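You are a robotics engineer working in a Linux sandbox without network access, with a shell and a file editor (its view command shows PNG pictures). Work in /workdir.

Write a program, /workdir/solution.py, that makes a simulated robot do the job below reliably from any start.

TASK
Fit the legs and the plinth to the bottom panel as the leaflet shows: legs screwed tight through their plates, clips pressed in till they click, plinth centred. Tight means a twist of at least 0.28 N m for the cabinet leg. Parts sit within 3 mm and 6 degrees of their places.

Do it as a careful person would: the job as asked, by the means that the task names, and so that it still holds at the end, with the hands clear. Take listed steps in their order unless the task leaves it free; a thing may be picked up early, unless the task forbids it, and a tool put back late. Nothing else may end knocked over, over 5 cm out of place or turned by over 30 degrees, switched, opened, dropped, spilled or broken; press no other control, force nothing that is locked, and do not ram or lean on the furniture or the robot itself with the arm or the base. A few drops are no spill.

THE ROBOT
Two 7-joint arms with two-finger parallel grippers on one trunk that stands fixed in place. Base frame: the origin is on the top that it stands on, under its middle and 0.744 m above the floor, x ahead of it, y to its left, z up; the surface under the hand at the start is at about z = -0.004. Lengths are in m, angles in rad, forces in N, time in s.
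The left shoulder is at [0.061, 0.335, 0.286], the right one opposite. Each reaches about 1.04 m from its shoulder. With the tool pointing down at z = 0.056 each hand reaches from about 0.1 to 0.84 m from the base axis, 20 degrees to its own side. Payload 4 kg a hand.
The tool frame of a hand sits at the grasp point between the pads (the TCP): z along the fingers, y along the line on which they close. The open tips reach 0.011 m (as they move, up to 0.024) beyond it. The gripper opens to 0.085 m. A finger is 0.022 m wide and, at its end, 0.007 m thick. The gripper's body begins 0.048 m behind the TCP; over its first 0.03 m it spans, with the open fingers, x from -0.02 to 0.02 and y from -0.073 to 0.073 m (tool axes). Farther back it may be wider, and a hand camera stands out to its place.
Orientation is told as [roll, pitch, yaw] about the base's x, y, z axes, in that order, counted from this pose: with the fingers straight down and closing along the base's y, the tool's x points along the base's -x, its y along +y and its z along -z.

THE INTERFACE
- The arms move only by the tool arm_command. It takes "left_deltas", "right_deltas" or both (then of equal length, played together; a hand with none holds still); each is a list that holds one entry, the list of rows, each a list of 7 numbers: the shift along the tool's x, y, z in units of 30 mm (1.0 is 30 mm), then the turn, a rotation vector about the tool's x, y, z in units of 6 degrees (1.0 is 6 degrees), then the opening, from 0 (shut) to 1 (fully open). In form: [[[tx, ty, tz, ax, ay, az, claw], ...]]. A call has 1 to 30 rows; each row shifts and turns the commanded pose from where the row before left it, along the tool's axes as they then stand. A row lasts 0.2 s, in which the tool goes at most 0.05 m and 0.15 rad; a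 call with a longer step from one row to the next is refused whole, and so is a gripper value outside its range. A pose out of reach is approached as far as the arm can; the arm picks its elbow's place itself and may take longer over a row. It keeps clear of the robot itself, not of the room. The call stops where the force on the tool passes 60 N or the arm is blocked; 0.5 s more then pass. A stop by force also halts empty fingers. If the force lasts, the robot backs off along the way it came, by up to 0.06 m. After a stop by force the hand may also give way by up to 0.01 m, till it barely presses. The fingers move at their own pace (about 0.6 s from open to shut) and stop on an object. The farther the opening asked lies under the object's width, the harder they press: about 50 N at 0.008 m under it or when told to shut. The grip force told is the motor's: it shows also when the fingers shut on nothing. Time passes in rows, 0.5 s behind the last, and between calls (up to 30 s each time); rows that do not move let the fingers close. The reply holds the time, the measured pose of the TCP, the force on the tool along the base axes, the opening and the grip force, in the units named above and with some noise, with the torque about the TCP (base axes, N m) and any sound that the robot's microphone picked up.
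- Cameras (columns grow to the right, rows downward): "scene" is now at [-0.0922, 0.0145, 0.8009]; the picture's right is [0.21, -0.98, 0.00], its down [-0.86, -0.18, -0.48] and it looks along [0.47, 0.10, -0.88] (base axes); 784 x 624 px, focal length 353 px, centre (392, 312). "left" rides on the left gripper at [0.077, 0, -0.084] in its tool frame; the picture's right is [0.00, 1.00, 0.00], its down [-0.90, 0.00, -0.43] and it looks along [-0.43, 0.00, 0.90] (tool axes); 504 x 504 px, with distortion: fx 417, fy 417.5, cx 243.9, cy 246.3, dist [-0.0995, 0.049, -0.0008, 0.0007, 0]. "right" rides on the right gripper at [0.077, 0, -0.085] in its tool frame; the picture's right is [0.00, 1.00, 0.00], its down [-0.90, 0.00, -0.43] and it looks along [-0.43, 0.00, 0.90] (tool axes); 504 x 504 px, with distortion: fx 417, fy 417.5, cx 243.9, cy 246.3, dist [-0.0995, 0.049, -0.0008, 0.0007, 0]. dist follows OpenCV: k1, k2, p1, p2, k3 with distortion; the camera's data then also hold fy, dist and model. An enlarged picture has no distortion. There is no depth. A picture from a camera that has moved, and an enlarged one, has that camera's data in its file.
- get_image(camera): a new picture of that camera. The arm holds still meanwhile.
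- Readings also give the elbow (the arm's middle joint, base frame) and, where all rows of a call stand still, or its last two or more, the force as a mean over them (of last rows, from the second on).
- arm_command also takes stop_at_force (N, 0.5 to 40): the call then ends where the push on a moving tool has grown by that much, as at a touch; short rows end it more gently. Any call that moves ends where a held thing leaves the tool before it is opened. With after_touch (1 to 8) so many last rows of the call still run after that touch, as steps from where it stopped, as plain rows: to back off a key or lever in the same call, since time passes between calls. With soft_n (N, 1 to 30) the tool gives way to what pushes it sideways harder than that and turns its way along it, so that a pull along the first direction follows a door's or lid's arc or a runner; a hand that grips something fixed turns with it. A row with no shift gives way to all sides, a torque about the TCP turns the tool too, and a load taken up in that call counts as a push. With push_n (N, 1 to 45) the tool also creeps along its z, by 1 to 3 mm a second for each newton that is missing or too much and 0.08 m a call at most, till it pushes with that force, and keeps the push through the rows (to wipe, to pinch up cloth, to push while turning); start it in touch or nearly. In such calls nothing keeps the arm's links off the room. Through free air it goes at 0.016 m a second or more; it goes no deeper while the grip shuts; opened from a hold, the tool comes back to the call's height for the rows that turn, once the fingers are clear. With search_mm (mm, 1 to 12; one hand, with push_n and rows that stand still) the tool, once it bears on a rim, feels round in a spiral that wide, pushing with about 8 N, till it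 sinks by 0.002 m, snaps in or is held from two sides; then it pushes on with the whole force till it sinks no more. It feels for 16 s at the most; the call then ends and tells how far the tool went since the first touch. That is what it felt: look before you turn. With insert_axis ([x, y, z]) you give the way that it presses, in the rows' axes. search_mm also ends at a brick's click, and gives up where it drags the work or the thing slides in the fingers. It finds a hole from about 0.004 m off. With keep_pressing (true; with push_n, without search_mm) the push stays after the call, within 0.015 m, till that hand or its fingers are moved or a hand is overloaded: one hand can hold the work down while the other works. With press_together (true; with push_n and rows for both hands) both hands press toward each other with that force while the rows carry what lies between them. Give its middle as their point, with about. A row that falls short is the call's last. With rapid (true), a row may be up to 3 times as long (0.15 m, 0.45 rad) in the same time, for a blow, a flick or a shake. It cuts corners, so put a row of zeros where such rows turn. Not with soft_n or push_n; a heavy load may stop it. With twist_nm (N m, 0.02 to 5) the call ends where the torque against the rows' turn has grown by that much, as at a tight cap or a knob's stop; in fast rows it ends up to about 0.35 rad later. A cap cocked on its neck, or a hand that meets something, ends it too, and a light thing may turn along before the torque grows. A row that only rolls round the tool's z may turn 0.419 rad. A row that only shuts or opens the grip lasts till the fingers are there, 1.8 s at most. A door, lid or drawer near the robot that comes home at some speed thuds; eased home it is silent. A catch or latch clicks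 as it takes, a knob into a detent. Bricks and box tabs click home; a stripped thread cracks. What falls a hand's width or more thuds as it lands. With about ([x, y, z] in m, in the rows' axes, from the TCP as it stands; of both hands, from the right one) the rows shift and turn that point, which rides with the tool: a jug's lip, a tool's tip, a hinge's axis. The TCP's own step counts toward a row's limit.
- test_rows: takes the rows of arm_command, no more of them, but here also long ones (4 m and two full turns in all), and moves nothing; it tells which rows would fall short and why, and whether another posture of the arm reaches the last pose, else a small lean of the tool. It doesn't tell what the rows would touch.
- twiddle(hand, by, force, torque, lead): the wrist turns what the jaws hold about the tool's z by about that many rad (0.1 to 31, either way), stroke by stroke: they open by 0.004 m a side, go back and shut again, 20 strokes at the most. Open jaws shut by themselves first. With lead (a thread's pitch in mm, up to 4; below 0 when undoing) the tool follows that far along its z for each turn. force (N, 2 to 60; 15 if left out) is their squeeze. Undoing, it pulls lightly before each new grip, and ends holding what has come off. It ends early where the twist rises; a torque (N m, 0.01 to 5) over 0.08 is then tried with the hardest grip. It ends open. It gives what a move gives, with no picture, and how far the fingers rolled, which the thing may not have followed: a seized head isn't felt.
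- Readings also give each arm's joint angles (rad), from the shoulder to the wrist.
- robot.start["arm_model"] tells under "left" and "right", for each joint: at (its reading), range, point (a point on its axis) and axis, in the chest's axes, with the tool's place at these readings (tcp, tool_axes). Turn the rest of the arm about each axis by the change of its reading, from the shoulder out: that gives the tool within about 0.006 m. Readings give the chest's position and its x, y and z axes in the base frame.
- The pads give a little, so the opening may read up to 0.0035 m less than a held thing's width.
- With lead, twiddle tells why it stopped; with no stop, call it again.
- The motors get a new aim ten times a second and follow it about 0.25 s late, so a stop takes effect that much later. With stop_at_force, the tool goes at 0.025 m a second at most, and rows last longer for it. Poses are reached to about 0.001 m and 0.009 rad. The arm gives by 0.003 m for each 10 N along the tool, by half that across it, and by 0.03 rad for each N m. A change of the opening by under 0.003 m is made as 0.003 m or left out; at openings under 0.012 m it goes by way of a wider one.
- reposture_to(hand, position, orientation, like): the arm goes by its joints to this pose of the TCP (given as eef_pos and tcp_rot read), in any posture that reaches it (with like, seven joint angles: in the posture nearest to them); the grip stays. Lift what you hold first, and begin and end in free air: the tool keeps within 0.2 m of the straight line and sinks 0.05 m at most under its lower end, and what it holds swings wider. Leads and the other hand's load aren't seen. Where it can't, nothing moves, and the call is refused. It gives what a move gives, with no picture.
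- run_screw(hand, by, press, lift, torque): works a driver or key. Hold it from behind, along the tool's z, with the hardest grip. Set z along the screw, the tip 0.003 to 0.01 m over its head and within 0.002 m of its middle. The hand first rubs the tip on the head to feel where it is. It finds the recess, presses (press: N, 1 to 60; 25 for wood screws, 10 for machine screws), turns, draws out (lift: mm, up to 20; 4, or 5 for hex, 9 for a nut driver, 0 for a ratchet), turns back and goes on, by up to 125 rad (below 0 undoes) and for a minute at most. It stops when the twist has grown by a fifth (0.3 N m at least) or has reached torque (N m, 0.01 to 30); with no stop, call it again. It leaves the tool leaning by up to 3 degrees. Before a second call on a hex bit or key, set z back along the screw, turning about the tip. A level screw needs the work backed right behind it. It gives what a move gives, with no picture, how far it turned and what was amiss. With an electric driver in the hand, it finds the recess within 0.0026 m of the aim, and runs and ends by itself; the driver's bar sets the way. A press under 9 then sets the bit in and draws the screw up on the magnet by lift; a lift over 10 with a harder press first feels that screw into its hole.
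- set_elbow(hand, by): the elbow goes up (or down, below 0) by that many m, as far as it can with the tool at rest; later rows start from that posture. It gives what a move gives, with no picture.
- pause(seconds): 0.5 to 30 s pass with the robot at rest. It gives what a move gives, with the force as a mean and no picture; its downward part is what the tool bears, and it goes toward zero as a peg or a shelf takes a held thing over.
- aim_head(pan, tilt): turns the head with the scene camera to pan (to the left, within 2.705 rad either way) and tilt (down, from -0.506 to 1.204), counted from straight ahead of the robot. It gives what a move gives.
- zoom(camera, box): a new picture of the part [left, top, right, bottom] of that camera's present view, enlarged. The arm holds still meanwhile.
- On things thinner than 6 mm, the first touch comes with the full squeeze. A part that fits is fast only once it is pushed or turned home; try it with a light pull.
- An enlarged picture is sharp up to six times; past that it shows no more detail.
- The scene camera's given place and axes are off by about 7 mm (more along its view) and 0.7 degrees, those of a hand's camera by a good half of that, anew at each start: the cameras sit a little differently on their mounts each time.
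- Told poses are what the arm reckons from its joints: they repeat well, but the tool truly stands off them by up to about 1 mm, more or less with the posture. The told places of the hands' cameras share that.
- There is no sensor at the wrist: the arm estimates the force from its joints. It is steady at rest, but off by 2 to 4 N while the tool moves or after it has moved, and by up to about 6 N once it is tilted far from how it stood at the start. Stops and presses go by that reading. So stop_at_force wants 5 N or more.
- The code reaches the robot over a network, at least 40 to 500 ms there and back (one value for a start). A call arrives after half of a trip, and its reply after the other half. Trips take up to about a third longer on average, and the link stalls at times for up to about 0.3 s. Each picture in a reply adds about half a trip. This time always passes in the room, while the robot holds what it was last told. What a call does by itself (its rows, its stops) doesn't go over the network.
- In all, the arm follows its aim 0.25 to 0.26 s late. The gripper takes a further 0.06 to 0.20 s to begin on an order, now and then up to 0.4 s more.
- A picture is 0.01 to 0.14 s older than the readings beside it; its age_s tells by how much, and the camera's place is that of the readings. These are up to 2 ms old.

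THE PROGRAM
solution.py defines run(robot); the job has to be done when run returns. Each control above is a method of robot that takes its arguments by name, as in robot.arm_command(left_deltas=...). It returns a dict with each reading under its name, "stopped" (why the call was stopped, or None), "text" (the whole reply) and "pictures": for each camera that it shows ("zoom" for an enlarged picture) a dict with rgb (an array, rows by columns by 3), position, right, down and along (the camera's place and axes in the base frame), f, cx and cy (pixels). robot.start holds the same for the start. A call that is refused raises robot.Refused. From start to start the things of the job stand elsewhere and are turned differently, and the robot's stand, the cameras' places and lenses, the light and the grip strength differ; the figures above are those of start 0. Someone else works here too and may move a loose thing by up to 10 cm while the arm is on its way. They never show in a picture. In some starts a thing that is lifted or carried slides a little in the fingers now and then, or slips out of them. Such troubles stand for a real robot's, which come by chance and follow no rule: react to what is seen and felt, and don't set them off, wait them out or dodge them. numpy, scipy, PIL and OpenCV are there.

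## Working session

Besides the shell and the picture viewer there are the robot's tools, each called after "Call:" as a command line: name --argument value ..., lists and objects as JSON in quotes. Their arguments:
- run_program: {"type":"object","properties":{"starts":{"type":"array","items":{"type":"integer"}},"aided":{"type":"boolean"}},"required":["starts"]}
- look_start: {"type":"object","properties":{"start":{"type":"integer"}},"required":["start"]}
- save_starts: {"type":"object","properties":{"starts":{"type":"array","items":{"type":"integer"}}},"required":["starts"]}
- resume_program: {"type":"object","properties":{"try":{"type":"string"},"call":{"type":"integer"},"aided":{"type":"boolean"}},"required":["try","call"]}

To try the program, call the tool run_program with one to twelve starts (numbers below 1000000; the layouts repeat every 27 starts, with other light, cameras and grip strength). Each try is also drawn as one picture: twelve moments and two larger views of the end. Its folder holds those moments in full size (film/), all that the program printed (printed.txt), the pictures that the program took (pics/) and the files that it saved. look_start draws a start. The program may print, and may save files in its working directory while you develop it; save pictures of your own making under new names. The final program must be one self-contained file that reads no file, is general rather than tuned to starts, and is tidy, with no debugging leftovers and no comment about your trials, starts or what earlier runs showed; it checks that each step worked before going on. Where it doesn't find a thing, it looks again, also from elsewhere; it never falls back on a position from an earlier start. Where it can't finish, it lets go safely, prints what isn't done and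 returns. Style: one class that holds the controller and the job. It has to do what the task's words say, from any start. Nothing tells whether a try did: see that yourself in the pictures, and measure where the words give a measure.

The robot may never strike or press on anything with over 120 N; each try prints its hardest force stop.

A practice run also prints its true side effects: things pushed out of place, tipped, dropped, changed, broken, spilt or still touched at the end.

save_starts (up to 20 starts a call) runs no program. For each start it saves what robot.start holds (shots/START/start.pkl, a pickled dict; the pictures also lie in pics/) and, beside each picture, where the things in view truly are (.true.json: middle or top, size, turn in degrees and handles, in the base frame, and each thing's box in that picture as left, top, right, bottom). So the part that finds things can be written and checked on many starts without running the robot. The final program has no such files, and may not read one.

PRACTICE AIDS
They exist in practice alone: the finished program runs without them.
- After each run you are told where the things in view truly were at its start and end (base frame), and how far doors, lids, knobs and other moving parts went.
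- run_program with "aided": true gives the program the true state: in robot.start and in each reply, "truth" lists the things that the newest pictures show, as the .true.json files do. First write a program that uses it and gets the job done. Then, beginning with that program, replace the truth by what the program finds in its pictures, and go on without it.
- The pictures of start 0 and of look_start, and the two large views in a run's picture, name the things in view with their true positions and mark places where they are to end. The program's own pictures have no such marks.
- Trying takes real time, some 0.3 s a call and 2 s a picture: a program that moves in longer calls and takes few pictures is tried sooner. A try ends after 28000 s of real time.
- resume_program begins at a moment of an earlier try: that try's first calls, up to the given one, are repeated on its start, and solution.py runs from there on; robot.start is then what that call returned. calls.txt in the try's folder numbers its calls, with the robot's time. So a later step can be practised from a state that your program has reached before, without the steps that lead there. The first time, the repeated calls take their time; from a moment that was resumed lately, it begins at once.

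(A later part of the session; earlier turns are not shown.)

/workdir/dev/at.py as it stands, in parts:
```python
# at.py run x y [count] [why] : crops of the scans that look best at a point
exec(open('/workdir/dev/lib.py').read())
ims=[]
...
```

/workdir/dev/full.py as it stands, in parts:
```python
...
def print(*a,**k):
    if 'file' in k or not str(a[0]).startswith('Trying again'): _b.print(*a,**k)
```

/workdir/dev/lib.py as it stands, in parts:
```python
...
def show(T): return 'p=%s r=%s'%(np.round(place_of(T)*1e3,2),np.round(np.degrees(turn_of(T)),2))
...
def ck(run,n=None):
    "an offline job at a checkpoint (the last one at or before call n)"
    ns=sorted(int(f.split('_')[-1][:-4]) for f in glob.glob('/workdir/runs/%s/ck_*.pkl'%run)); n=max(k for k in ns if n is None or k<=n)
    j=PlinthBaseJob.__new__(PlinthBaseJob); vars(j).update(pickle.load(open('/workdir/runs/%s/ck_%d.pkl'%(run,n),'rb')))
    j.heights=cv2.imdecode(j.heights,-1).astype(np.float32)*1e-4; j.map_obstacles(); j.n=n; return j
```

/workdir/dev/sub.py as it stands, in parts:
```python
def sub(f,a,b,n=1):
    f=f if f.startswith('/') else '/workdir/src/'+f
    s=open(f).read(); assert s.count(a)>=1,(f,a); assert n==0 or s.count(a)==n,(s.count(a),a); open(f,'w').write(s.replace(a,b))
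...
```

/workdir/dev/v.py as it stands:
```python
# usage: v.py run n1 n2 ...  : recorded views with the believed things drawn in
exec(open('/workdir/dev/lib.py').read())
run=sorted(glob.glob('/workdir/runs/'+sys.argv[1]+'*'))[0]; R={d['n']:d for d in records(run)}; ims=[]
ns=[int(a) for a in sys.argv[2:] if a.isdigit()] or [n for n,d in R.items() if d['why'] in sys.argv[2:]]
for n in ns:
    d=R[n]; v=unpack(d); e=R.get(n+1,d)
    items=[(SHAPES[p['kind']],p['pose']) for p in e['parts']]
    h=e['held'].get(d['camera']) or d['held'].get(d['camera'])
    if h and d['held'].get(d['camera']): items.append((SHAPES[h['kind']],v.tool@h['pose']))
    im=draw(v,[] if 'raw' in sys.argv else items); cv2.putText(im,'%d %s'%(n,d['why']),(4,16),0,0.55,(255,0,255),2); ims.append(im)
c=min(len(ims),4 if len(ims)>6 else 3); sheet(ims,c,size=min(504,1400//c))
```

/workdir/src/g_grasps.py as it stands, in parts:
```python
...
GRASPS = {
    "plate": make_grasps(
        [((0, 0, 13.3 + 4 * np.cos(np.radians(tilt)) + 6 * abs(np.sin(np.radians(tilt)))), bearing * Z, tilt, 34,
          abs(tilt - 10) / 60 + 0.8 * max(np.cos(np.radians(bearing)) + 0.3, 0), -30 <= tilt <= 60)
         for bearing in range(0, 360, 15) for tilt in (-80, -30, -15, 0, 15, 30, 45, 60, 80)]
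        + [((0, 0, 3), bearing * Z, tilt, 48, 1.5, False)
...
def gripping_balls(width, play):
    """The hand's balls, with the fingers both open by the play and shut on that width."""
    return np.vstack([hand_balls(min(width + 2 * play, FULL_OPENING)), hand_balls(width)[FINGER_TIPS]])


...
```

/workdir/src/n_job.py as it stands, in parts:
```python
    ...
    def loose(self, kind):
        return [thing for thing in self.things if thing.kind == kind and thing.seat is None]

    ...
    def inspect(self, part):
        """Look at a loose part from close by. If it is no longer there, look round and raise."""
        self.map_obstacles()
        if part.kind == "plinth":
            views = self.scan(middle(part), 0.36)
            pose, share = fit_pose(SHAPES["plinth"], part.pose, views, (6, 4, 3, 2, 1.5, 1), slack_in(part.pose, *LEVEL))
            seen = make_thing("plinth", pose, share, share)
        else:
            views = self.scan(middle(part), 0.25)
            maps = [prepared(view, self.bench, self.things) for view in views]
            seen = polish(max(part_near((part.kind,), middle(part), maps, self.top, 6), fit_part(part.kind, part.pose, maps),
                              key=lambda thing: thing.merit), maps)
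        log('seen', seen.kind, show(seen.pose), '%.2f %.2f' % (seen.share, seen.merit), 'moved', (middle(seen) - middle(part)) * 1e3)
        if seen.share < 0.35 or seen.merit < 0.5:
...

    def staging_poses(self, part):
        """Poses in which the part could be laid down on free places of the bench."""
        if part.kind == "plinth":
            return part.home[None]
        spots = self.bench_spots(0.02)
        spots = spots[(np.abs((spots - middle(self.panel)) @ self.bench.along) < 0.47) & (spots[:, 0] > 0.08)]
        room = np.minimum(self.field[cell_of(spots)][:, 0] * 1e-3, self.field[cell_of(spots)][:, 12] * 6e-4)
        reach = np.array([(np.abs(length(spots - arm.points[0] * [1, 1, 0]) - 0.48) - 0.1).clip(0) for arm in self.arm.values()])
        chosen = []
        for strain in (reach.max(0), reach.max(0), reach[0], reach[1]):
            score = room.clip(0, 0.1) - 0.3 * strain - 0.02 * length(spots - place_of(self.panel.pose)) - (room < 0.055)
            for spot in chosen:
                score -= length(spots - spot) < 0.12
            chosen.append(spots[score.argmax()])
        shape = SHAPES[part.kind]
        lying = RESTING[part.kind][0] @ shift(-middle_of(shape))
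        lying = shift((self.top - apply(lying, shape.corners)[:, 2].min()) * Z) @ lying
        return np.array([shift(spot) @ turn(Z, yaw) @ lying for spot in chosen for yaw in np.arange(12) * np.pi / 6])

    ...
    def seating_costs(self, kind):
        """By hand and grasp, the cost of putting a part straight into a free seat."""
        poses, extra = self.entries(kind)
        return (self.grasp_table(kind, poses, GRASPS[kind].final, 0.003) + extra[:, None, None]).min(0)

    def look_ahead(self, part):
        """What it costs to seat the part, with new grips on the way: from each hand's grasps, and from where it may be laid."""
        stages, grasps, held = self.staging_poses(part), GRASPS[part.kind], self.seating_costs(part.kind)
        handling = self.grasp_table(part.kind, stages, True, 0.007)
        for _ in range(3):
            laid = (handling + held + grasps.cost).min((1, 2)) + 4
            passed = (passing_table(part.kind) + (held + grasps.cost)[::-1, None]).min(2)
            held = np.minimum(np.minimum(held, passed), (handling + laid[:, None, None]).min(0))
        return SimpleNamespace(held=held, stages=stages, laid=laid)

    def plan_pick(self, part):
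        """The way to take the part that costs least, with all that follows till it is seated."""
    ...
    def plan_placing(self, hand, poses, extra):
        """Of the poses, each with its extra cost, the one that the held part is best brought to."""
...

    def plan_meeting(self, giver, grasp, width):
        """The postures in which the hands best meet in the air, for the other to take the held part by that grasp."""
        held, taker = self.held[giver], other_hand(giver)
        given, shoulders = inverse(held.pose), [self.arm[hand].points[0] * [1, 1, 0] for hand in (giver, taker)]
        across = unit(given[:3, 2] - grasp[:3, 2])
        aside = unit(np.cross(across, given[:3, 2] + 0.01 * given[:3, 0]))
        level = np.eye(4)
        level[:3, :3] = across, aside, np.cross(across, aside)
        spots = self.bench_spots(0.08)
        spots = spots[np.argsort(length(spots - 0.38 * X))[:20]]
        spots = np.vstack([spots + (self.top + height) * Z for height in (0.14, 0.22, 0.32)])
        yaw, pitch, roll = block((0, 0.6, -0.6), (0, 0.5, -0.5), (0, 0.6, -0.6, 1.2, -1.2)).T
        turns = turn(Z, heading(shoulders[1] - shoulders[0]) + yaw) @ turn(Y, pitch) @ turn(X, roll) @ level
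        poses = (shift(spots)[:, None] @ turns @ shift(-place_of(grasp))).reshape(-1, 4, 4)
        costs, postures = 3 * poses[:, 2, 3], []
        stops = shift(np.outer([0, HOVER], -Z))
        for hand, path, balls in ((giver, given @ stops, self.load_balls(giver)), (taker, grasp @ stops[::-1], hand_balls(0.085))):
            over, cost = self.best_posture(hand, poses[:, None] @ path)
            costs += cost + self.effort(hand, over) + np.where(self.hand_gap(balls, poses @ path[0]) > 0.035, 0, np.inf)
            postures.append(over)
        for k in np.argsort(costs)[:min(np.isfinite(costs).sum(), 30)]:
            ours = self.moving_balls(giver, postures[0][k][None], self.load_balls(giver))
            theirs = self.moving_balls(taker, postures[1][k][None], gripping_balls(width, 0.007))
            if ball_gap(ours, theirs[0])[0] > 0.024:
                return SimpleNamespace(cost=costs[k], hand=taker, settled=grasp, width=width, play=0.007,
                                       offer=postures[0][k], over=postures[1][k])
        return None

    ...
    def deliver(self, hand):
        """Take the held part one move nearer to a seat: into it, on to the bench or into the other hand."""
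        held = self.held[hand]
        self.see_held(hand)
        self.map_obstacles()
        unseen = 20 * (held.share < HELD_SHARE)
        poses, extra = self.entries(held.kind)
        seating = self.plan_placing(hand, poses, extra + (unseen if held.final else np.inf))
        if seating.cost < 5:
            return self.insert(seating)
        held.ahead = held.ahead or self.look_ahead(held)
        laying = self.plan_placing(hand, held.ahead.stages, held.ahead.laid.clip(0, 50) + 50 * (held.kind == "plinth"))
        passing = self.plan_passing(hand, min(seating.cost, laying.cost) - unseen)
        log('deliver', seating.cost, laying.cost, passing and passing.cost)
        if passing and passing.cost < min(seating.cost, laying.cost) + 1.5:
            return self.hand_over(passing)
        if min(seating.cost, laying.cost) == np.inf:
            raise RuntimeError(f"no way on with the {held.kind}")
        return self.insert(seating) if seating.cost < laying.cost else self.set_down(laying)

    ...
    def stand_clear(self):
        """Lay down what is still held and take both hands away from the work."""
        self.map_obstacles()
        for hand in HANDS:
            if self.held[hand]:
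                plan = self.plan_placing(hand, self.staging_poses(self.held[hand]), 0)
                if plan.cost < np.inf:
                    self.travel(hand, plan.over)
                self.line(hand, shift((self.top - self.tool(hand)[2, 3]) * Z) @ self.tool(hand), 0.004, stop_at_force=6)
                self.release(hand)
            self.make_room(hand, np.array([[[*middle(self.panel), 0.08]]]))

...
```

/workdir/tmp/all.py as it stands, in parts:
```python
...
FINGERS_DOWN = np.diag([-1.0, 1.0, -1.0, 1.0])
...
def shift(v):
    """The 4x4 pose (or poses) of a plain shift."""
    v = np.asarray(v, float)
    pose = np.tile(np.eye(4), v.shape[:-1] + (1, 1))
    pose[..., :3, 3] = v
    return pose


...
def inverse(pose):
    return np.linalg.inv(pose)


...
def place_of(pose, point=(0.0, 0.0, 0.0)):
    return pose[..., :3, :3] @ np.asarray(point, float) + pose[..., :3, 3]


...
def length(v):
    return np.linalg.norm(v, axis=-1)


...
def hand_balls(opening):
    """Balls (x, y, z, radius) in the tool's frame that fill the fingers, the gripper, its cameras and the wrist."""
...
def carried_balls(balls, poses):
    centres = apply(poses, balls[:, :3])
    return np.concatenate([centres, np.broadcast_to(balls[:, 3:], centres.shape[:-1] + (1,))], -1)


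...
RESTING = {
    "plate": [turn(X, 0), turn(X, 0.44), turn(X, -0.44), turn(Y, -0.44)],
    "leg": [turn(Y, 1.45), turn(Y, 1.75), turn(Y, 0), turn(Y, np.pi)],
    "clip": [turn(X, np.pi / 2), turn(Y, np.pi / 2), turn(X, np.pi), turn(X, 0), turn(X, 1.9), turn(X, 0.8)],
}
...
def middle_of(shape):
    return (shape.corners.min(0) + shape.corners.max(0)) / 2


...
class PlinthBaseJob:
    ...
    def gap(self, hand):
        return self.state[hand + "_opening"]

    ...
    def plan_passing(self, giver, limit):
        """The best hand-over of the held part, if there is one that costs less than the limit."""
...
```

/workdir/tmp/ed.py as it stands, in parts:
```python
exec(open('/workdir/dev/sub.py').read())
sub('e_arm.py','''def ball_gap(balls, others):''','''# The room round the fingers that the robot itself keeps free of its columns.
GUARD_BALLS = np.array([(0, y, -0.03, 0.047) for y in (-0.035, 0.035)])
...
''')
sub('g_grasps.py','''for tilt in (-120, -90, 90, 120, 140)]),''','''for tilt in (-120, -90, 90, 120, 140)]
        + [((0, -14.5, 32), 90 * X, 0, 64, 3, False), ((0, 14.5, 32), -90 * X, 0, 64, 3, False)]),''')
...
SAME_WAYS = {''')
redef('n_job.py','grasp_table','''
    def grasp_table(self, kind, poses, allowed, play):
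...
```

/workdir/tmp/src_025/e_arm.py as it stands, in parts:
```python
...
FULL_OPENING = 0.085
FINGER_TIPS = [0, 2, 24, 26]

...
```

```bash
cd /workdir && sed -n '/^CHECKPOINT 700/,/^CHECKPOINT 758/p' runs/025_start37/trace.txt | sed -E 's/ real [0-9]*\([^)]*\)//; s/ T \[[^]]*\]//; s/t=[0-9.]*\([^)]*\)//' | cut -c1-230 | grep -v "^> \|reposture l p\|reposture r p" | head -70
```

```text
CHECKPOINT 700 clip
   #703  arm_comma l p [0.2088, -0.0404, 0.1518] F [1.7, 1.1, 1.7] w 0.0847 0.0   
   view 180 left scan pics/762_zoom.png
   #705  arm_comma l p [0.1786, -0.0236, 0.1507] F [0.8, 0.9, 1.3] w 0.0847 0.0   
   view 181 left scan pics/764_zoom.png
   #707  arm_comma l p [0.192, -0.0698, 0.1501] F [0.3, 0.8, 0.2] w 0.0847 0.1   
   view 182 left scan pics/766_zoom.png
seen clip p=(173.0 -69.8 7.6) r=(-55.3 78.4 56.1) 0.68 1.17 moved [ 0.4998  1.2726 -0.9582]
pick plan left 2.2 of 10.8 w19 [0. 0. 0.] p=(17.3 0.0 5.7) r=(0.0 110.0 0.0)
   #709  arm_comma l p [0.192, -0.0698, 0.15] F [0.4, 0.8, 0.1] w 0.0331 0.0   
   view 183 left look_at pics/771_zoom.png
before grasp p=(-0.0 -0.6 -1.3) r=(-0.3 0.0 0.0) 0.68
   #713  arm_comma l p [0.1747, -0.0659, 0.0598] F [1.8, 0.6, 2.0] w 0.0331 0.1   
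   view 184 left look_at pics/773_zoom.png
before grasp p=(-0.0 -0.7 -1.1) r=(-0.5 0.0 0.0) 0.66
   #715  arm_comma l p [0.1741, -0.0644, 0.0251] F [3.5, 0.0, 3.0] w 0.0331 0.0 {'stop_at_force': 9}  
   #716  arm_comma l p [0.1741, -0.0644, 0.0251] F [3.7, -0.1, 3.0] w 0.0191 44.4   
   #717  arm_comma l p [0.1743, -0.0647, 0.104] F [2.4, 1.0, 0.1] w 0.0191 44.8   
CHECKPOINT 717 clip
   view 185 left look_at pics/777_zoom.png
in hand p=(0.4 -0.4 0.0) r=(-1.1 0.2 -0.2) 0.73
deliver inf inf 14.585761423628885
   REFUSED reposture_to reposture_to was refused: it found no way there; nothing moved {'hand': 'left', 'position': array([0.413, 0.1  , 0.201]), 'orientation': array([-1.785,  0.223, -0.058]), 'like': array([-0.43 ,  1.209, -0.29
   REFUSED reposture_to reposture_to was refused: it found no way there; nothing moved {'hand': 'left', 'position': array([0.413, 0.1  , 0.201]), 'orientation': array([-1.785,  0.223, -0.058]), 'like': array([-0.43 ,  1.209, -0.29
FAIL hand_over reposture_to was refused: it found no way there; nothing moved
FAIL deliver reposture_to was refused: it found no way there; nothing moved
FAIL advance reposture_to was refused: it found no way there; nothing moved
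   #721  arm_comma l p [0.3827, 0.0405, 0.2018] F [-2.8, -0.7, 1.4] w 0.0188 44.8   
CHECKPOINT 721 clip
   view 186 left look_at pics/783_zoom.png
in hand p=(-0.0 -0.3 0.1) r=(0.2 0.0 0.6) 0.79
deliver inf inf 16.415863158755727
   view 187 left look_at pics/787_zoom.png
in hand p=(-0.2 0.2 0.2) r=(0.1 0.1 -0.0) 0.78
   #727  arm_comma r p [0.157, -0.8802, 0.4964] F [3.2, 1.1, -0.9] w 0.0481 0.0   
   REFUSED reposture_to reposture_to was refused: it found no way there; nothing moved {'hand': 'right', 'position': array([ 0.321, -0.233,  0.196]), 'orientation': array([ 2.019, -1.075, -0.392]), 'like': array([-0.665,  1.191, -
   REFUSED reposture_to reposture_to was refused: it found no way there; nothing moved {'hand': 'right', 'position': array([ 0.321, -0.233,  0.196]), 'orientation': array([ 2.019, -1.075, -0.392]), 'like': array([-0.665,  1.191, -
FAIL hand_over reposture_to was refused: it found no way there; nothing moved
FAIL deliver reposture_to was refused: it found no way there; nothing moved
FAIL advance reposture_to was refused: it found no way there; nothing moved
   #730  arm_comma l p [0.3039, -0.1338, 0.2283] F [0.7, 0.8, 1.0] w 0.0188 44.5   
CHECKPOINT 730 clip
   view 188 left look_at pics/794_zoom.png
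in hand p=(0.1 -0.1 -0.1) r=(0.0 0.0 0.0) 0.78
deliver inf inf 15.157486761675035
   view 189 left look_at pics/798_zoom.png
in hand p=(-0.7 0.1 -0.6) r=(0.2 0.2 -0.3) 0.76
   #736  arm_comma r p [0.3536, -0.3763, 0.159] F [0.8, -2.8, -2.8] w 0.0481 0.0   
   view 190 left look_at pics/801_zoom.png
in hand p=(-0.3 -0.0 -0.1) r=(-0.0 0.2 -0.1) 0.78
   #739  arm_comma r p [0.4843, -0.1871, 0.1513] F [2.1, -1.8, -1.4] w 0.0481 0.1   
   #740  arm_comma r p [0.4781, -0.1624, 0.1377] F [2.3, -1.9, -1.5] w 0.0481 0.3 {'stop_at_force': 7} STOP stopped in row 9 (right hand): the force on the tool changed by as much as was asked (hand on the other arm); the commande
short of the part p=(-0.1 -0.3 -6.0) r=(0.0 -0.1 -0.0)
   #741  arm_comma r p [0.4782, -0.1624, 0.1379] F [2.1, -1.7, -1.4] w 0.0481 0.3   
   #742  arm_comma r p [0.4926, -0.2253, 0.174] F [1.1, 1.3, -1.6] w 0.0481 0.0   
FAIL hand_over the hands did not meet
FAIL deliver the hands did not meet
FAIL advance the hands did not meet
   #743  arm_comma l p [0.4602, -0.1309, 0.1322] F [-1.3, -0.8, 0.5] w 0.0188 44.4   
CHECKPOINT 743 clip
   view 191 left look_at pics/807_zoom.png
in hand p=(-0.2 -0.2 -0.0) r=(0.2 -0.0 -0.1) 0.78
deliver inf inf 15.777331131070586
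   REFUSED reposture_to reposture_to was refused: it found no way there; nothing moved {'hand': 'left', 'position': array([ 0.399, -0.132,  0.213]), 'orientation': array([-0.461,  0.856,  0.993]), 'like': array([ 0.556,  0.531,  0
   view 192 left look_at pics/815_zoom.png
in hand p=(0.0 0.0 0.4) r=(0.2 0.0 0.4) 0.78
   #751  arm_comma r p [0.4275, -0.4832, 0.4624] F [1.0, 0.9, -1.3] w 0.0481 0.1   
   view 193 left look_at pics/818_zoom.png
in hand p=(-0.1 0.1 0.1) r=(0.0 0.1 0.0) 0.73
   #754  arm_comma r p [0.3994, -0.1887, 0.2319] F [2.7, -2.8, 0.8] w 0.0481 0.1   
```

```bash
cd /workdir && export OMP_NUM_THREADS=1 && grep -h "STOP" runs/025_start37/trace.txt | sed -E 's/.*STOP stopped[^:]*: //; s/; the comm.*//' | sort | uniq -c; cat > dev/t43.py <<'E'
exec(open('dev/lib.py').read()); log=lambda *a:None
for n in (730,743,770,781,794,898,671):
    j=ck('025_start37',n); h='left' if j.held['left'] else 'right'; held=j.held[h]
    p=j.plan_passing(h,np.inf); G=inverse(held.pose)
    print(n,'giver',show(G@FINGERS_DOWN),'taker',show(p.settled@FINGERS_DOWN),p.width,'rel',show(inverse(G)@p.settled))
    a=carried_balls(hand_balls(j.gap(h)),G); b=carried_balls(hand_balls(p.width+0.014),p.settled@shift(-0.007*Z))
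    d=length(a[:,None,:3]-b[None,:,:3])-a[:,3:]-b[:,3]
    for k in np.argsort(d.ravel())[:2]:
        i,m=divmod(k,len(b)); print('   gap %.1f'%(d[i,m]*1e3),hand_balls(j.gap(h))[i]*1e3,hand_balls(p.width+0.014)[m]*1e3)
E
python3 dev/t43.py; python3 dev/v.py 025_start37 190 193 196 199
```

```text
     14 the force on the tool changed by as much as was asked
     11 the force on the tool changed by as much as was asked (hand on the other arm)
      1 the held thing left the tool
      8 the torque grew by the amount asked
730 giver p=[17.16 -0.15  5.41] r=[  0.86 109.67   0.43] taker p=[-0.   -5.95 28.34] r=[ 15.69  15.69 -89.  ] 0.034 rel p=[15.89 -5.62 23.87] r=[-88.12 -69.75  42.08]
   gap 0.5 [  7.3    -12.7     -7.5471   4.    ] [-6.     27.3    17.4569  4.    ]
   gap 3.1 [  7.3    -12.7      1.4529   4.    ] [-6.     27.3    17.4569  4.    ]
743 giver p=[17.95  0.04  6.4 ] r=[  0.34 109.27   0.55] taker p=[ 0.    5.95 28.34] r=[-15.69  15.69  89.  ] 0.034 rel p=[14.74  6.13 24.16] r=[ 88.49 -68.36 -41.43]
   gap -0.7 [ 7.3    12.7    -7.5471  4.    ] [ -6.     -27.3     17.4569   4.    ]
   gap 1.9 [ 7.3    12.7     1.4529  4.    ] [ -6.     -27.3     17.4569   4.    ]
770 giver p=[18.19 -0.19  6.31] r=[  0.38 109.22   0.05] taker p=[ 0.    5.95 28.34] r=[-15.69  15.69  89.  ] 0.034 rel p=[14.78  6.15 24.45] r=[ 88.66 -68.44 -41.87]
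   gap -0.8 [ 7.3    12.7    -7.5471  4.    ] [ -6.     -27.3     17.4569   4.    ]
   gap 1.6 [ 7.3    12.7     1.4529  4.    ] [ -6.     -27.3     17.4569   4.    ]
781 giver p=[18.51 -0.25  6.38] r=[  0.13 109.12  -0.01] taker p=[ 0.    5.95 28.34] r=[-15.69  15.69  89.  ] 0.034 rel p=[14.68  6.18 24.69] r=[ 88.43 -68.55 -42.02]
   gap -0.8 [ 7.3    12.7    -7.5471  4.    ] [ -6.     -27.3     17.4569   4.    ]
   gap 1.3 [ 7.3    12.7     1.4529  4.    ] [ -6.     -27.3     17.4569   4.    ]
794 giver p=[19.52 -0.23  7.01] r=[ -0.41 109.1   -0.06] taker p=[ 0.    5.95 28.34] r=[-15.69  15.69  89.  ] 0.034 rel p=[13.8   6.18 25.41] r=[ 88.04 -68.92 -42.12]
   gap -1.0 [ 7.3    12.7    -7.5471  4.    ] [ -6.     -27.3     17.4569   4.    ]
   gap 0.4 [ 7.3    12.7     1.4529  4.    ] [ -6.     -27.3     17.4569   4.    ]
898 giver p=[18.11 -0.13 -0.64] r=[  0.16 120.76   0.17] taker p=[-0.   -5.95 28.34] r=[ 15.69  15.69 -89.  ] 0.034 rel p=[15.66 -5.74 30.39] r=[-94.26 -77.3   33.77]
   gap 5.1 [  7.3    -12.7      1.4529   4.    ] [-6.     27.3    17.4569  4.    ]
   gap 7.5 [  7.3    -12.7     -7.5471   4.    ] [-6.     27.3    17.4569  4.    ]
671 giver p=[ 0.06 23.91 12.92] r=[-70.89  70.79  68.15] taker p=[ 0.    0.   30.45] r=[0. 0. 0.] 0.019 rel p=[16.62  0.01 24.55] r=[-70.89 -70.79  68.15]
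   gap 5.7 [ 7.3   20.25   8.401  4.   ] [ 7.3    19.8    14.4928  4.    ]
   gap 5.8 [ 7.3   20.25   0.401  4.   ] [ 7.3    19.8    14.4928  4.    ]
```

View /workdir/tmp/a.png

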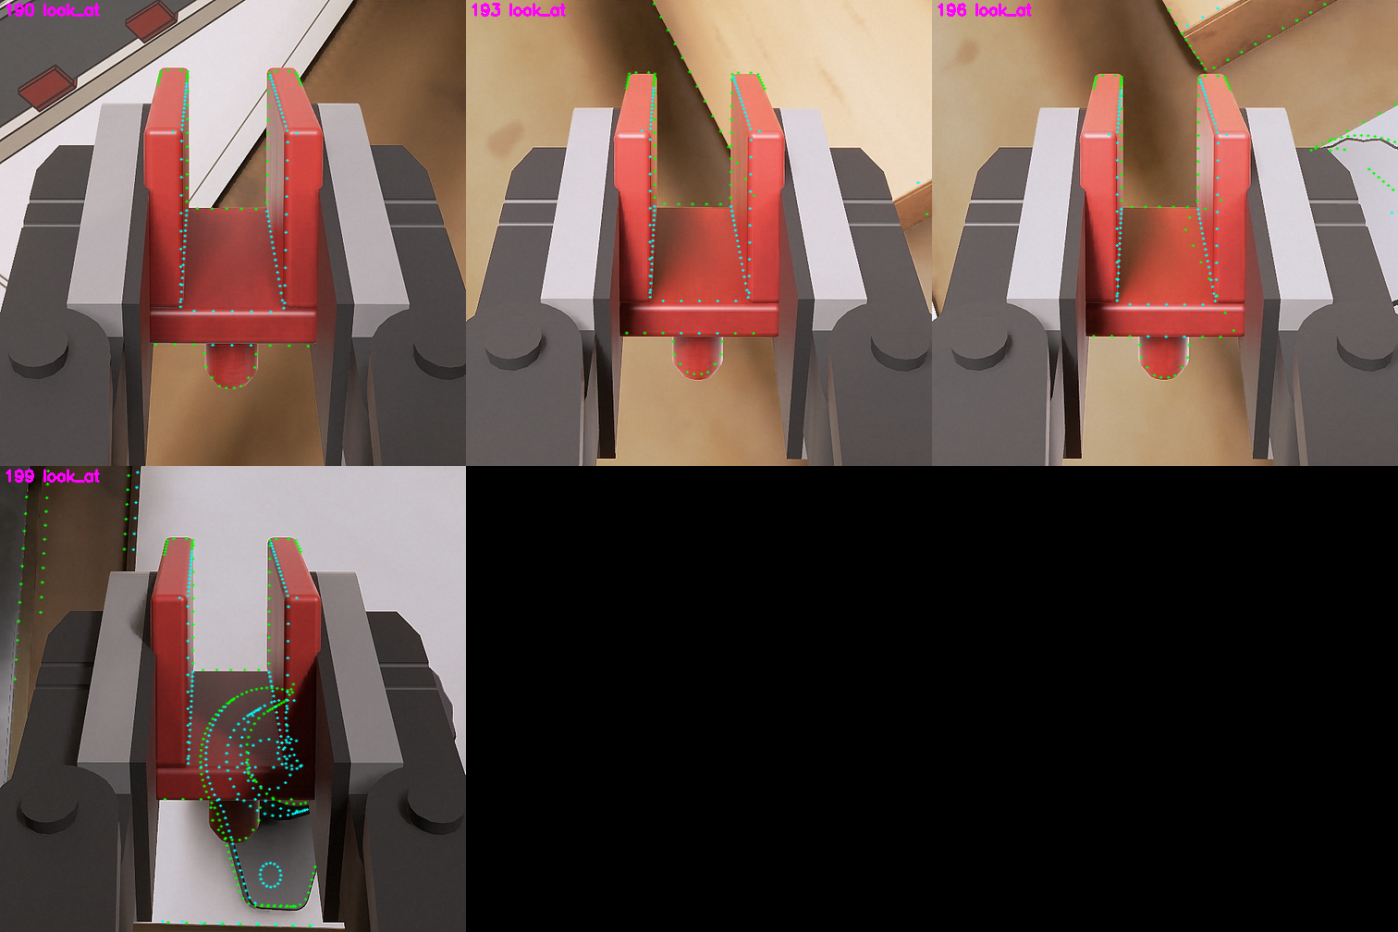

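```bash
cd /workdir && cat src/f_find.py
```

```text
# ---------------------------------------------------------------- finding things

LEVEL = ((0.02, 0.02, 0.02), (1e-4, 1e-4, 0.4))
SLIDING = ((0.004, 0.004, 1e-5), (1e-4, 1e-4, 0.04))
FLOATING = ((0.004, 0.004, 0.004), (1e-4, 1e-4, 0.04))
NEARLY = ((0.002, 0.002, 0.002), (0.04, 0.04, 0.04))
SHOVES = shift(grid(0.0041, 0.0041, 0, step=0.004))
SLIPS = np.vstack([shift(grid(0.0061, 0, 0.0061, step=0.003)), turn(Y, [-0.5, -0.3, -0.12, 0.12, 0.3, 0.5])])
SLIDES = np.vstack(shift(grid(0.0101, 0, 0.0101, step=0.005))[:, None] @ turn(Y, [-0.25, 0, 0.25]))
SPINS = turn(Z, [-0.3, -0.16, -0.07, 0.07, 0.16, 0.3])
RESTING = {
    "plate": [turn(X, 0), turn(X, 0.44), turn(X, -0.44), turn(Y, -0.44)],
    "leg": [turn(Y, 1.45), turn(Y, 1.75), turn(Y, 0), turn(Y, np.pi)],
    "clip": [turn(X, np.pi / 2), turn(Y, np.pi / 2), turn(X, np.pi), turn(X, 0), turn(X, 1.9), turn(X, 0.8)],
}


def make_thing(kind, pose, merit=1.0, share=1.0):
    """A thing on the bench. Once it is put in, seat is its pose in the panel's frame; once it holds, it is fast."""
    return SimpleNamespace(kind=kind, pose=pose, share=share, merit=merit, seat=None, fast=False, tries=0, turned=0.0, pressed=0)


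def slack_in(frame, shifts, turns):
    """The slack for fitting a pose, from how far it may shift and turn along the axes that it is given in."""
    axes = np.kron(np.eye(2), frame[:3, :3])
    return axes.T @ np.diag(np.r_[shifts, turns] ** -2.0) @ axes


def middle_of(shape):
    return (shape.corners.min(0) + shape.corners.max(0)) / 2


def middle(thing):
    return place_of(thing.pose, middle_of(SHAPES[thing.kind]))


def seen_share(view, shape, pose):
    return in_sight(view, project(view, apply(pose, shape.skin))).mean()


def find_board(kind, lying, views, points, bench, top, taken):
    """A box that lies on the bench, by the outline of its upper face in the views and the points at its height."""
    shape, cell = SHAPES[kind], 0.003
    corners = apply(lying, shape.corners)
    half, height = np.ptp(corners, axis=0)[:2] / 2, top + np.ptp(corners[:, 2])
    frame = (shift(points.mean(0) @ bench.along * bench.along + (bench.back - BENCH_DEPTH / 2) * bench.way + height * Z)
             @ turn(Z, heading(bench.way)) @ shift([-140 * cell, -270 * cell, 0]))
    spots = apply(frame, np.moveaxis(np.mgrid[:280, :540, :1], 0, -1)[:, :, 0] * cell)
    evidence, count = 0, 0.3
    for view in views:
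        pixels = project(view, spots)
        seen = cv2.erode(in_sight(view, pixels).astype(np.float32), np.ones((5, 5)))
        evidence += seen * edge_maps(sample(cv2.GaussianBlur(view.colour, (0, 0), 1), pixels))
        count += seen
    local = apply(inverse(frame), points)
    filled = np.histogramdd(local, (np.arange(281) * cell, np.arange(541) * cell, (-0.016, 0.016, 0.035, 0.1)))[0]
    filled = cv2.blur((filled > 0).astype(np.float32), (13, 13))
    evidence *= np.where(filled[..., 0] > 0.06, 1, 0.6) * (filled[..., 2] < 0.2) / count
    for thing in taken:
        local = apply(inverse(thing.pose), spots)[..., :2]
        evidence[:, (np.abs(local) < SHAPES[thing.kind].corners.max(0)[:2] + 0.005).all(-1)] = 0
    evidence = np.pad(evidence, ((0, 0), (66, 66), (66, 66)))
    rim = np.array([[(s, t), (1, 0)] if first else [(t, s), (0, 1)]
                    for first in (0, 1) for s in (-1, 1) for t in np.linspace(-0.95, 0.95, int(half[first] / 0.01) + 3)])
    best, yaws = np.zeros(spots.shape[:2]), np.zeros(spots.shape[:2])
    for yaw in np.arange(150) * np.pi / 150:
        axes = turn(Z, yaw)[:2, :2].T
        offsets = (rim[:, 0] * half @ axes / cell).round().astype(int) + 66
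        score = sum(evidence[layer, i:i + best.shape[0], j:j + best.shape[1]]
                    for (i, j), layer in zip(offsets, direction_layers((rim[:, 1] @ axes)[:, ::-1]))) / len(rim)
        yaws, best = np.where(score > best, yaw, yaws), np.maximum(score, best)
    peak = np.unravel_index(best.argmax(), best.shape)
    upper = (corners.min(0) + corners.max(0)) / 2 + np.ptp(corners[:, 2]) / 2 * Z
    pose = shift(spots[peak]) @ turn(Z, yaws[peak] + heading(bench.way)) @ shift(-upper) @ lying
    useful = sorted(views, key=lambda view: -seen_share(view, shape, pose))[:8]
    return make_thing(kind, fit_pose(shape, pose, useful, (6, 4, 3, 3), slack_in(pose, *LEVEL))[0], best.max())


def face_panel(pose, views):
    """The panel's pose, turned half round if the clips' holes are on its other side."""
    holes = np.array(PANEL_HOLES)[-4:, :3] * 1e-3
    poses, depth = pose @ turn(Z, [0, np.pi]), 0
    for view in views:
        dips = cv2.dilate(cv2.morphologyEx(view.colour[..., 0], cv2.MORPH_BLACKHAT, np.ones((9, 9))), np.ones((5, 5)))
        pixels = project(view, apply(poses, holes))
        depth += (sample(dips, pixels).clip(0, 0.3) * in_sight(view, pixels)).sum(1)
    return poses[depth.argmax()]


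def colour_maps(view, bench, things):
    """How well each pixel suits a dark, a red and a metal surface, against the bare bench's own colour."""
    bright, red, yellow = cv2.split(cv2.GaussianBlur(view.colour, (0, 0), 1.0))
    depth = back_project(view, pixel_grid(view.blind.shape), 0) @ bench.way
    bare = (red + yellow > 0.17) & (view.blind == 0) & (depth > bench.front) & (depth < bench.back)
    for thing in things:
        bare &= ~silhouette(view, SHAPES[thing.kind], thing.pose, 0.005)
    usual = np.median(view.colour[bare][::7], axis=0) if bare.mean() > 0.01 else np.array([4.8, 0.25, 0.25])
    plain = ((0.62 - (red + yellow) / (usual[1] + usual[2])) / 0.25).clip(0, 1) * (red + yellow > -0.45)
    dark = ((usual[0] + 0.35 - bright) / 0.4).clip(0, 1)
    ruddy = ((red - 0.6 * yellow - max(usual[1] - 0.6 * usual[2], 0.08) - 0.09) / 0.15).clip(0, 1)
    return np.array([plain * dark, ruddy, plain], np.float32)


def rate_part(shape, pose, views):
    """How well the pictures' colours suit a part in that pose, and cease to at its outline."""
    rates = []
    for view in views:
        eye = place_of(inverse(pose) @ view.pose)
        index = np.flatnonzero(((eye - shape.skin) * shape.outward).sum(1) > 0)
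        index = index[~crossed(shape.solids, shape.skin[index], eye)]
        pixels = project(view, apply(pose, shape.skin[index]))
        index, pixels = index[in_sight(view, pixels)], pixels[in_sight(view, pixels)].round().astype(int)
        if len(index) > 20:
            inner = silhouette(view, shape, pose, 0.002)
            outer = silhouette(view, shape, pose, 0.007) & ~inner & (view.blind == 0)
            beyond = view.suits[shape.colour.min()][outer]
            rates.append(view.suits[shape.colour[index], pixels[:, 1], pixels[:, 0]].mean() - beyond.sum() / (len(beyond) + 1))
    return np.mean(rates) if rates else 0.0


def silhouette(view, shape, pose, margin):
    mask = np.zeros(view.blind.shape, np.uint8)
    width = int(2 * margin * view.f / length(place_of(pose) - place_of(view.pose))) + 1
    for corners in shape.pieces:
        hull = cv2.convexHull(project(view, apply(pose, corners)).clip(-9999, 9999).round().astype(np.int32))
        cv2.fillConvexPoly(mask, hull, 1)
        cv2.polylines(mask, [hull], True, 1, min(width, 200))
    return mask > 0


def guess_poses(kind, view, spot, top):
    """The poses of a part at rest near the spot that suit one picture best, with their scores."""
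    shape, reach, side = SHAPES[kind], 18, 75
    zoom = length(spot - place_of(view.pose)) / view.f / (0.0011 if kind == "clip" else 0.0019)
    centre = project(view, spot)
    pixels = centre + np.moveaxis(np.mgrid[-side:side + 1, -side:side + 1][::-1], 0, -1) / zoom
    blind = ~in_sight(view, pixels)
    maps = np.concatenate([edge_maps(sample(cv2.GaussianBlur(view.colour, (0, 0), 0.4 / zoom), pixels)),
                           [sample(suits, pixels) for suits in view.suits]])
    maps[:, blind] = 0.3
    windows = np.lib.stride_tricks.sliding_window_view(maps, (2 * reach + 1,) * 2, (1, 2))
    guesses = []
    for lying in RESTING[kind]:
        round_about = kind == "leg" and abs(lying[2, 2]) > 0.9
        found = []
        for yaw in np.linspace(0, 2 * np.pi, 1 if round_about else 40 if kind == "leg" else 24, endpoint=False):
            pose = turn(Z, yaw) @ lying @ shift(-shape.skin.mean(0))
            height = top + 0.003 - apply(pose, shape.corners)[:, 2].min()
            placed = shift(back_project(view, centre, height)) @ pose
            eye = place_of(inverse(placed) @ view.pose)
            edges = visible_edges(shape, eye)[::2]
            skin = np.flatnonzero((unit(eye - shape.skin) * shape.outward).sum(1) > 0.3)[:50]
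            at = project(view, apply(placed, np.vstack([shape.edge[edges], shape.skin[skin]])))
            along = project(view, apply(placed, shape.edge[edges] + shape.along[edges])) - at[:len(edges)]
            layers = np.r_[direction_layers(along[:, ::-1] * [1, -1]), 8 + shape.colour[skin]]
            column, row = (((at - centre) * zoom).round().astype(int) + side - reach).clip(0, 2 * (side - reach)).T
            weights = np.r_[np.full(len(edges), 1 / len(edges)), np.full(len(skin), 0.6 / len(skin))]
            scores = np.tensordot(weights.astype(np.float32), windows[layers, row, column], 1)
            offset = np.array(np.unravel_index(scores.argmax(), scores.shape))[::-1] - reach
            found.append((scores.max(), shift(back_project(view, centre + offset / zoom, height)) @ pose))
        peaks = [found[k] for k in range(len(found)) if found[k][0] >= max(found[k - 1][0], found[(k + 1) % len(found)][0])]
        usual = 0.1 if lying is RESTING[kind][0] else 0
        guesses += [(score + usual, pose) for score, pose in sorted(peaks, key=lambda guess: -guess[0])[:2]]
    return sorted(guesses, key=lambda guess: -guess[0])


def settle_depth(shape, pose, views):
    """Slide a guess along the first view's line of sight to where the other views see the part."""
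    sight = unit(place_of(views[0].pose) - place_of(pose))
    shifts = np.arange(-0.012, 0.05, 0.003)[:, None] * sight
    scores = -0.5 * length(shifts)
    for view in views[1:]:
        index, _, normals, _ = drawn_edges(shape, pose, view)
        if len(index) > 20:
            scores += score_shifts(view.edges, view.zoom, view, apply(pose, shape.edge[index]), direction_layers(normals), shifts)
    return shift(shifts[scores.argmax()]) @ pose


def fit_part(kind, pose, views, rough=7):
    shape = SHAPES[kind]
    pose, share = fit_pose(shape, pose, views, (*range(rough, 1, -1), 1.5, 1, 0.8))
    seen = min(1, 0.3 + np.mean([seen_share(view, shape, pose) for view in views]))
    return make_thing(kind, pose, (share + 0.5 * rate_part(shape, pose, views)) * seen, share)


def refit(kind, before, nudges, views, slack):
    """The best fit to close views, starting from the pose under each of the nudges; and its share of the edges."""
    def fit(guess, spans=(3, 2, 1.5, 1.5)):
        return fit_pose(SHAPES[kind], guess, views, spans, slack_in(guess, *slack))

    pose, share = fit(before)
    for _ in range(3):
        best = max(map(fit, nudges @ pose), key=lambda found: found[1] - 3 * length(place_of(found[0] - pose)))
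        if best[1] < share + 0.02:
            break
        pose, share = best
    pose = fit(pose, (1, 0.7, 0.6, 0.6))[0]
    if kind == "plinth":
        # Its long edges do not tell where it is along its length.
        pose = pose @ shift(place_of(inverse(pose) @ before) * X)
    return pose, share


def fit_ends(pose, views):
    """The plinth's pose, slid along its length to where its ends are seen; and the share of their edges."""
    ends = ends_of(SHAPES["plinth"])
    found, share = max((fit_pose(ends, guess, views, (3, 2, 1.5, 1.5), slack_in(guess, *SLIDING))
                        for guess in pose @ shift(grid(0.05, 0, 0, step=0.003))), key=lambda fit: fit[1])
    found = fit_pose(ends, found, views, (1, 1, 1), slack_in(found, *SLIDING))[0]
    return pose @ shift(place_of(inverse(pose) @ found) * X), share


def polish(part, views):
    """Fit the part again from poses round the one found, for as long as that gives a better fit."""
    for _ in range(3):
        pivot, sight = middle(part), unit(middle(part) - place_of(views[0].pose))
        ways = np.array([X, -X, Y, -Y, 2 * sight, -2 * sight])
        nudges = [*turn(0.2 * unit(ways)), *shift(0.004 * ways)]
        best = max((fit_part(part.kind, shift(pivot) @ nudge @ shift(-pivot) @ part.pose, views, 3) for nudge in nudges),
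                   key=lambda other: other.merit)
        if best.merit < part.merit + 0.015:
            break
        part = best
    return part


def prepared(view, bench, things):
    """The view with the maps that the search for parts needs."""
    zoom = min(1.0, place_of(view.pose)[2] / view.f / 0.0012)
    return SimpleNamespace(**vars(view), zoom=zoom, suits=colour_maps(view, bench, things),
                           edges=edge_maps(scaled(view.colour, zoom)))


def part_near(kinds, spot, views, top, tries):
    guesses = sorted([(*guess, kind) for kind in kinds for guess in guess_poses(kind, views[0], spot, top)[:tries - 1]],
                     key=lambda guess: -guess[0])
    return max((fit_part(kind, settle_depth(SHAPES[kind], pose, views), views) for _, pose, kind in guesses[:tries]),
               key=lambda part: part.merit)


def find_parts(views, known, barred, top):
    """The small parts in a scan that are not yet known, but for where the height map barred hides the bench."""
    view, found = views[0], []
    pixels = pixel_grid(view.blind.shape)[::4, ::4]
    hidden = sum(barred[cell_of(back_project(view, pixels, top + z))] > z for z in np.arange(0, 0.2, 0.03))
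    free = (view.blind == 0) & (cv2.resize(hidden.astype(np.uint8), view.size) == 0)
    plain = view.suits[METAL]
    for thing in known:
        covered = silhouette(view, SHAPES[thing.kind], thing.pose, 0.005)
        if thing.kind == "panel" or "holder" in thing.kind:
            plain = np.where(covered, view.suits[DARK], plain)
        elif thing.kind != "rest":
            free &= ~covered
    scale = view.f / (place_of(view.pose)[2] - top)
    for suits, kinds, width in ((view.suits[RED], ("clip",), 0.02), (plain, ("plate", "leg"), 0.034)):
        left = suits * free
        for _ in range(9):
            blobs = cv2.GaussianBlur(left, (0, 0), 0.35 * width * scale, borderType=cv2.BORDER_CONSTANT)
            _, most, _, pixel = cv2.minMaxLoc(blobs)
            if most < 0.18:
                break
            part = part_near(kinds, back_project(view, pixel, top + 0.02), views, top, 4)
            cv2.circle(left, pixel, int(0.7 * width * scale), 0, -1)
            if part.share > 0.3 and part.merit > 0.5:
                left[silhouette(view, SHAPES[part.kind], part.pose, 0.004)] = 0
                found.append(part)
    return found
```

```bash
cd /workdir && export OMP_NUM_THREADS=1 && python3 - <<'E'
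exec(open('dev/sub.py').read())
sub('e_arm.py','FINGER_TIPS = [0, 2, 24, 26]','PAD_BALLS = np.r_[0:11, 24:35]')
sub('g_grasps.py','FINGER_TIPS','PAD_BALLS')
sub('/workdir/dev/lib.py','FINGER_TIPS','PAD_BALLS')
sub('n_job.py','''    def staging_poses(self, part):
        """Poses in which the part could be laid down on free places of the bench."""''','''    def staging_poses(self, part, lying):
        """Poses in which the part, lying that way up, could be laid down on free places of the bench."""''')
sub('n_job.py','''        lying = RESTING[part.kind][0] @ shift(-middle_of(shape))
''','''        lying = shift(-place_of(lying, middle_of(shape))) @ lying
''')
sub('n_job.py','''        stages, grasps, held = self.staging_poses(part), GRASPS[part.kind], self.seating_costs(part.kind)
''','''        stages = part.home[None] if part.kind == "plinth" else self.staging_poses(part, RESTING[part.kind][0])
        grasps, held = GRASPS[part.kind], self.seating_costs(part.kind)
''')
sub('n_job.py','''        if part.kind == "plinth":
            return part.home[None]
''','')
sub('n_job.py','''    def plan_meeting(self''','''    def plan_unloading(self, hand, extra=0):
        """A way to put the held part on the bench just as it lies in the fingers."""
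        held = self.held[hand]
        return self.plan_placing(hand, shift(0.008 * Z) @ self.staging_poses(held, FINGERS_DOWN @ held.pose), extra)

    def plan_meeting(self''')
sub('n_job.py','''        passing = self.plan_passing(hand, min(''','''        if laying.cost == np.inf:
            laying = self.plan_unloading(hand, 30 - 3 * min(self.mishaps, 7))
        passing = self.plan_passing(hand, min(''')
sub('n_job.py','plan = self.plan_placing(hand, self.staging_poses(self.held[hand]), 0)','plan = self.plan_unloading(hand)')
E
grep -c "left the tool" runs/02[345]*/trace.txt | grep -v ":0"; grep -c "slipped out" runs/02[345]*/trace.txt | grep -v ":0"
cat > dev/t44.py <<'E'
exec(open('dev/lib.py').read()); log=print
print(len(hand_balls(0.02)),hand_balls(0.02)[PAD_BALLS][:,3].max())
j=ck('025_start37',700); p=max(j.loose('clip'),key=lambda p:p.merit); j.plan_pick(p)
j=ck('025_start37',730); h='left'; held=j.held[h]; held.ahead=j.look_ahead(held); p=j.plan_passing(h,np.inf); print(p and (p.cost,p.width,show(p.settled@FINGERS_DOWN))); print(j.plan_unloading(h).cost)
E
python3 dev/t44.py; sed -n '/^CHECKPOINT 96/,/^CHECKPOINT 1[0-9][0-9]/p' runs/025_start31/trace.txt | sed -E 's/ real [0-9]*\([^)]*\)//; s/ T \[[^]]*\]//; s/t=[0-9.]*\([^)]*\)//' | cut -c1-130 | grep -v "^> \|reposture l p\|reposture r p" | head -42
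```

```text
runs/023_start0/trace.txt:4
runs/023_start3/trace.txt:7
runs/025_start31/trace.txt:4
runs/025_start32/trace.txt:4
runs/025_start37/trace.txt:4
runs/025_start41/trace.txt:8
55 0.004
pick plan left 5.2 of 18.9 w31 [0. 0. 0.] p=[-17.08   4.58   8.5 ] r=[-75.73 -58.11  58.11]
None
2.0533217251652065
CHECKPOINT 96 plate
   view 42 left look_at pics/114_zoom.png
in hand p=(0.1 0.2 -0.4) r=(0.3 -0.2 0.3) 0.81
   view 43 left look_at pics/118_zoom.png
in hand p=(-0.1 0.6 0.2) r=(0.1 -0.1 0.1) 0.77
   view 44 left insert pics/119_zoom.png
   #102  arm_comma l p [0.3691, 0.1965, 0.0888] F [-1.6, 0.2, 0.4] w 0.0323 41.8 {'stop_at_force': 8} STOP stopped in row 9 (left 
   view 45 left insert pics/121_zoom.png
panel p=(0.5 0.0 0.1) r=(-0.0 -0.0 0.0) 0.56
   #104  arm_comma l p [0.3674, 0.197, 0.0606] F [-1.3, -0.4, 0.9] w 0.032 41.5   
   #105  arm_comma l p [0.3676, 0.1966, 0.0619] F [-0.8, -0.1, 0.9] w 0.032 42.0   
   #106  arm_comma l p [0.3681, 0.1966, 0.0535] F [-1.2, -0.6, 1.0] w 0.032 41.2 {'stop_at_force': 7} STOP stopped in row 9 (left 
SHORT [0.2507 0.15   5.269 ]
   view 46 left look_at pics/126_zoom.png
in hand p=(-1.0 -2.4 -3.5) r=(14.5 -3.6 0.9) 0.61
off p=(-0.9 -2.2 1.8) r=(14.5 -3.7 0.6)
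   #108  arm_comma l p [0.3679, 0.1968, 0.0655] F [-0.4, 0.3, 0.0] w 0.032 41.7   
   view 47 left look_at pics/128_zoom.png
in hand p=(0.1 0.5 -0.2) r=(0.6 -0.4 0.3) 0.63
   #110  arm_comma l p [0.3787, 0.1935, 0.0624] F [-0.9, -0.7, 0.5] w 0.032 41.5   
   #111  arm_comma l p [0.3792, 0.193, 0.0629] F [-0.4, 0.2, 0.9] w 0.032 41.7   
   #112  arm_comma l p [0.3791, 0.1929, 0.0546] F [-0.1, 0.7, 0.6] w 0.032 42.0 {'stop_at_force': 7} STOP stopped in row 9 (left h
SHORT [ 0.1754 -0.4599  4.5775]
   view 48 left look_at pics/133_zoom.png
in hand p=(-0.1 0.3 0.2) r=(0.1 0.1 0.3) 0.70
off p=(0.4 0.3 4.8) r=(-0.2 0.2 0.2)
   #114  arm_comma l p [0.3792, 0.1929, 0.0634] F [-0.4, -0.5, -0.8] w 0.032 42.3   
   view 49 left look_at pics/135_zoom.png
in hand p=(0.1 0.2 -0.0) r=(0.2 -0.0 0.2) 0.66
   #116  arm_comma l p [0.3784, 0.1946, 0.0619] F [-0.4, -0.4, 0.3] w 0.032 41.8   
   #117  arm_comma l p [0.3796, 0.1936, 0.0627] F [0.1, -0.7, -0.4] w 0.032 41.9   
   #118  arm_comma l p [0.3786, 0.1941, 0.0547] F [-0.4, -1.1, 0.8] w 0.032 41.6 {'stop_at_force': 7} STOP stopped in row 9 (left 
SHORT [-0.1916  0.0629  4.8787]
   view 50 left look_at pics/140_zoom.png
in hand p=(-0.1 -0.2 0.0) r=(0.3 0.1 0.1) 0.72
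off p=(-0.1 -0.5 5.0) r=(-0.0 -0.1 2.8)
   #120  arm_comma l p [0.3782, 0.194, 0.0622] F [-0.9, 0.3, 0.2] w 0.032 42.0   
   view 51 left look_at pics/142_zoom.png
in hand p=(0.2 0.1 0.4) r=(0.1 -0.1 -0.0) 0.67
   #122  arm_comma l p [0.3788, 0.1922, 0.0627] F [0.2, 0.2, 0.0] w 0.032 42.2   
   #123  arm_comma l p [0.3793, 0.1929, 0.0624] F [1.1, -0.7, 0.6] w 0.032 41.8   
   #124  arm_comma l p [0.3789, 0.1938, 0.0544] F [-0.1, -0.2, 1.9] w 0.032 42.0 {'stop_at_force': 7} STOP stopped in row 8 (left 
```

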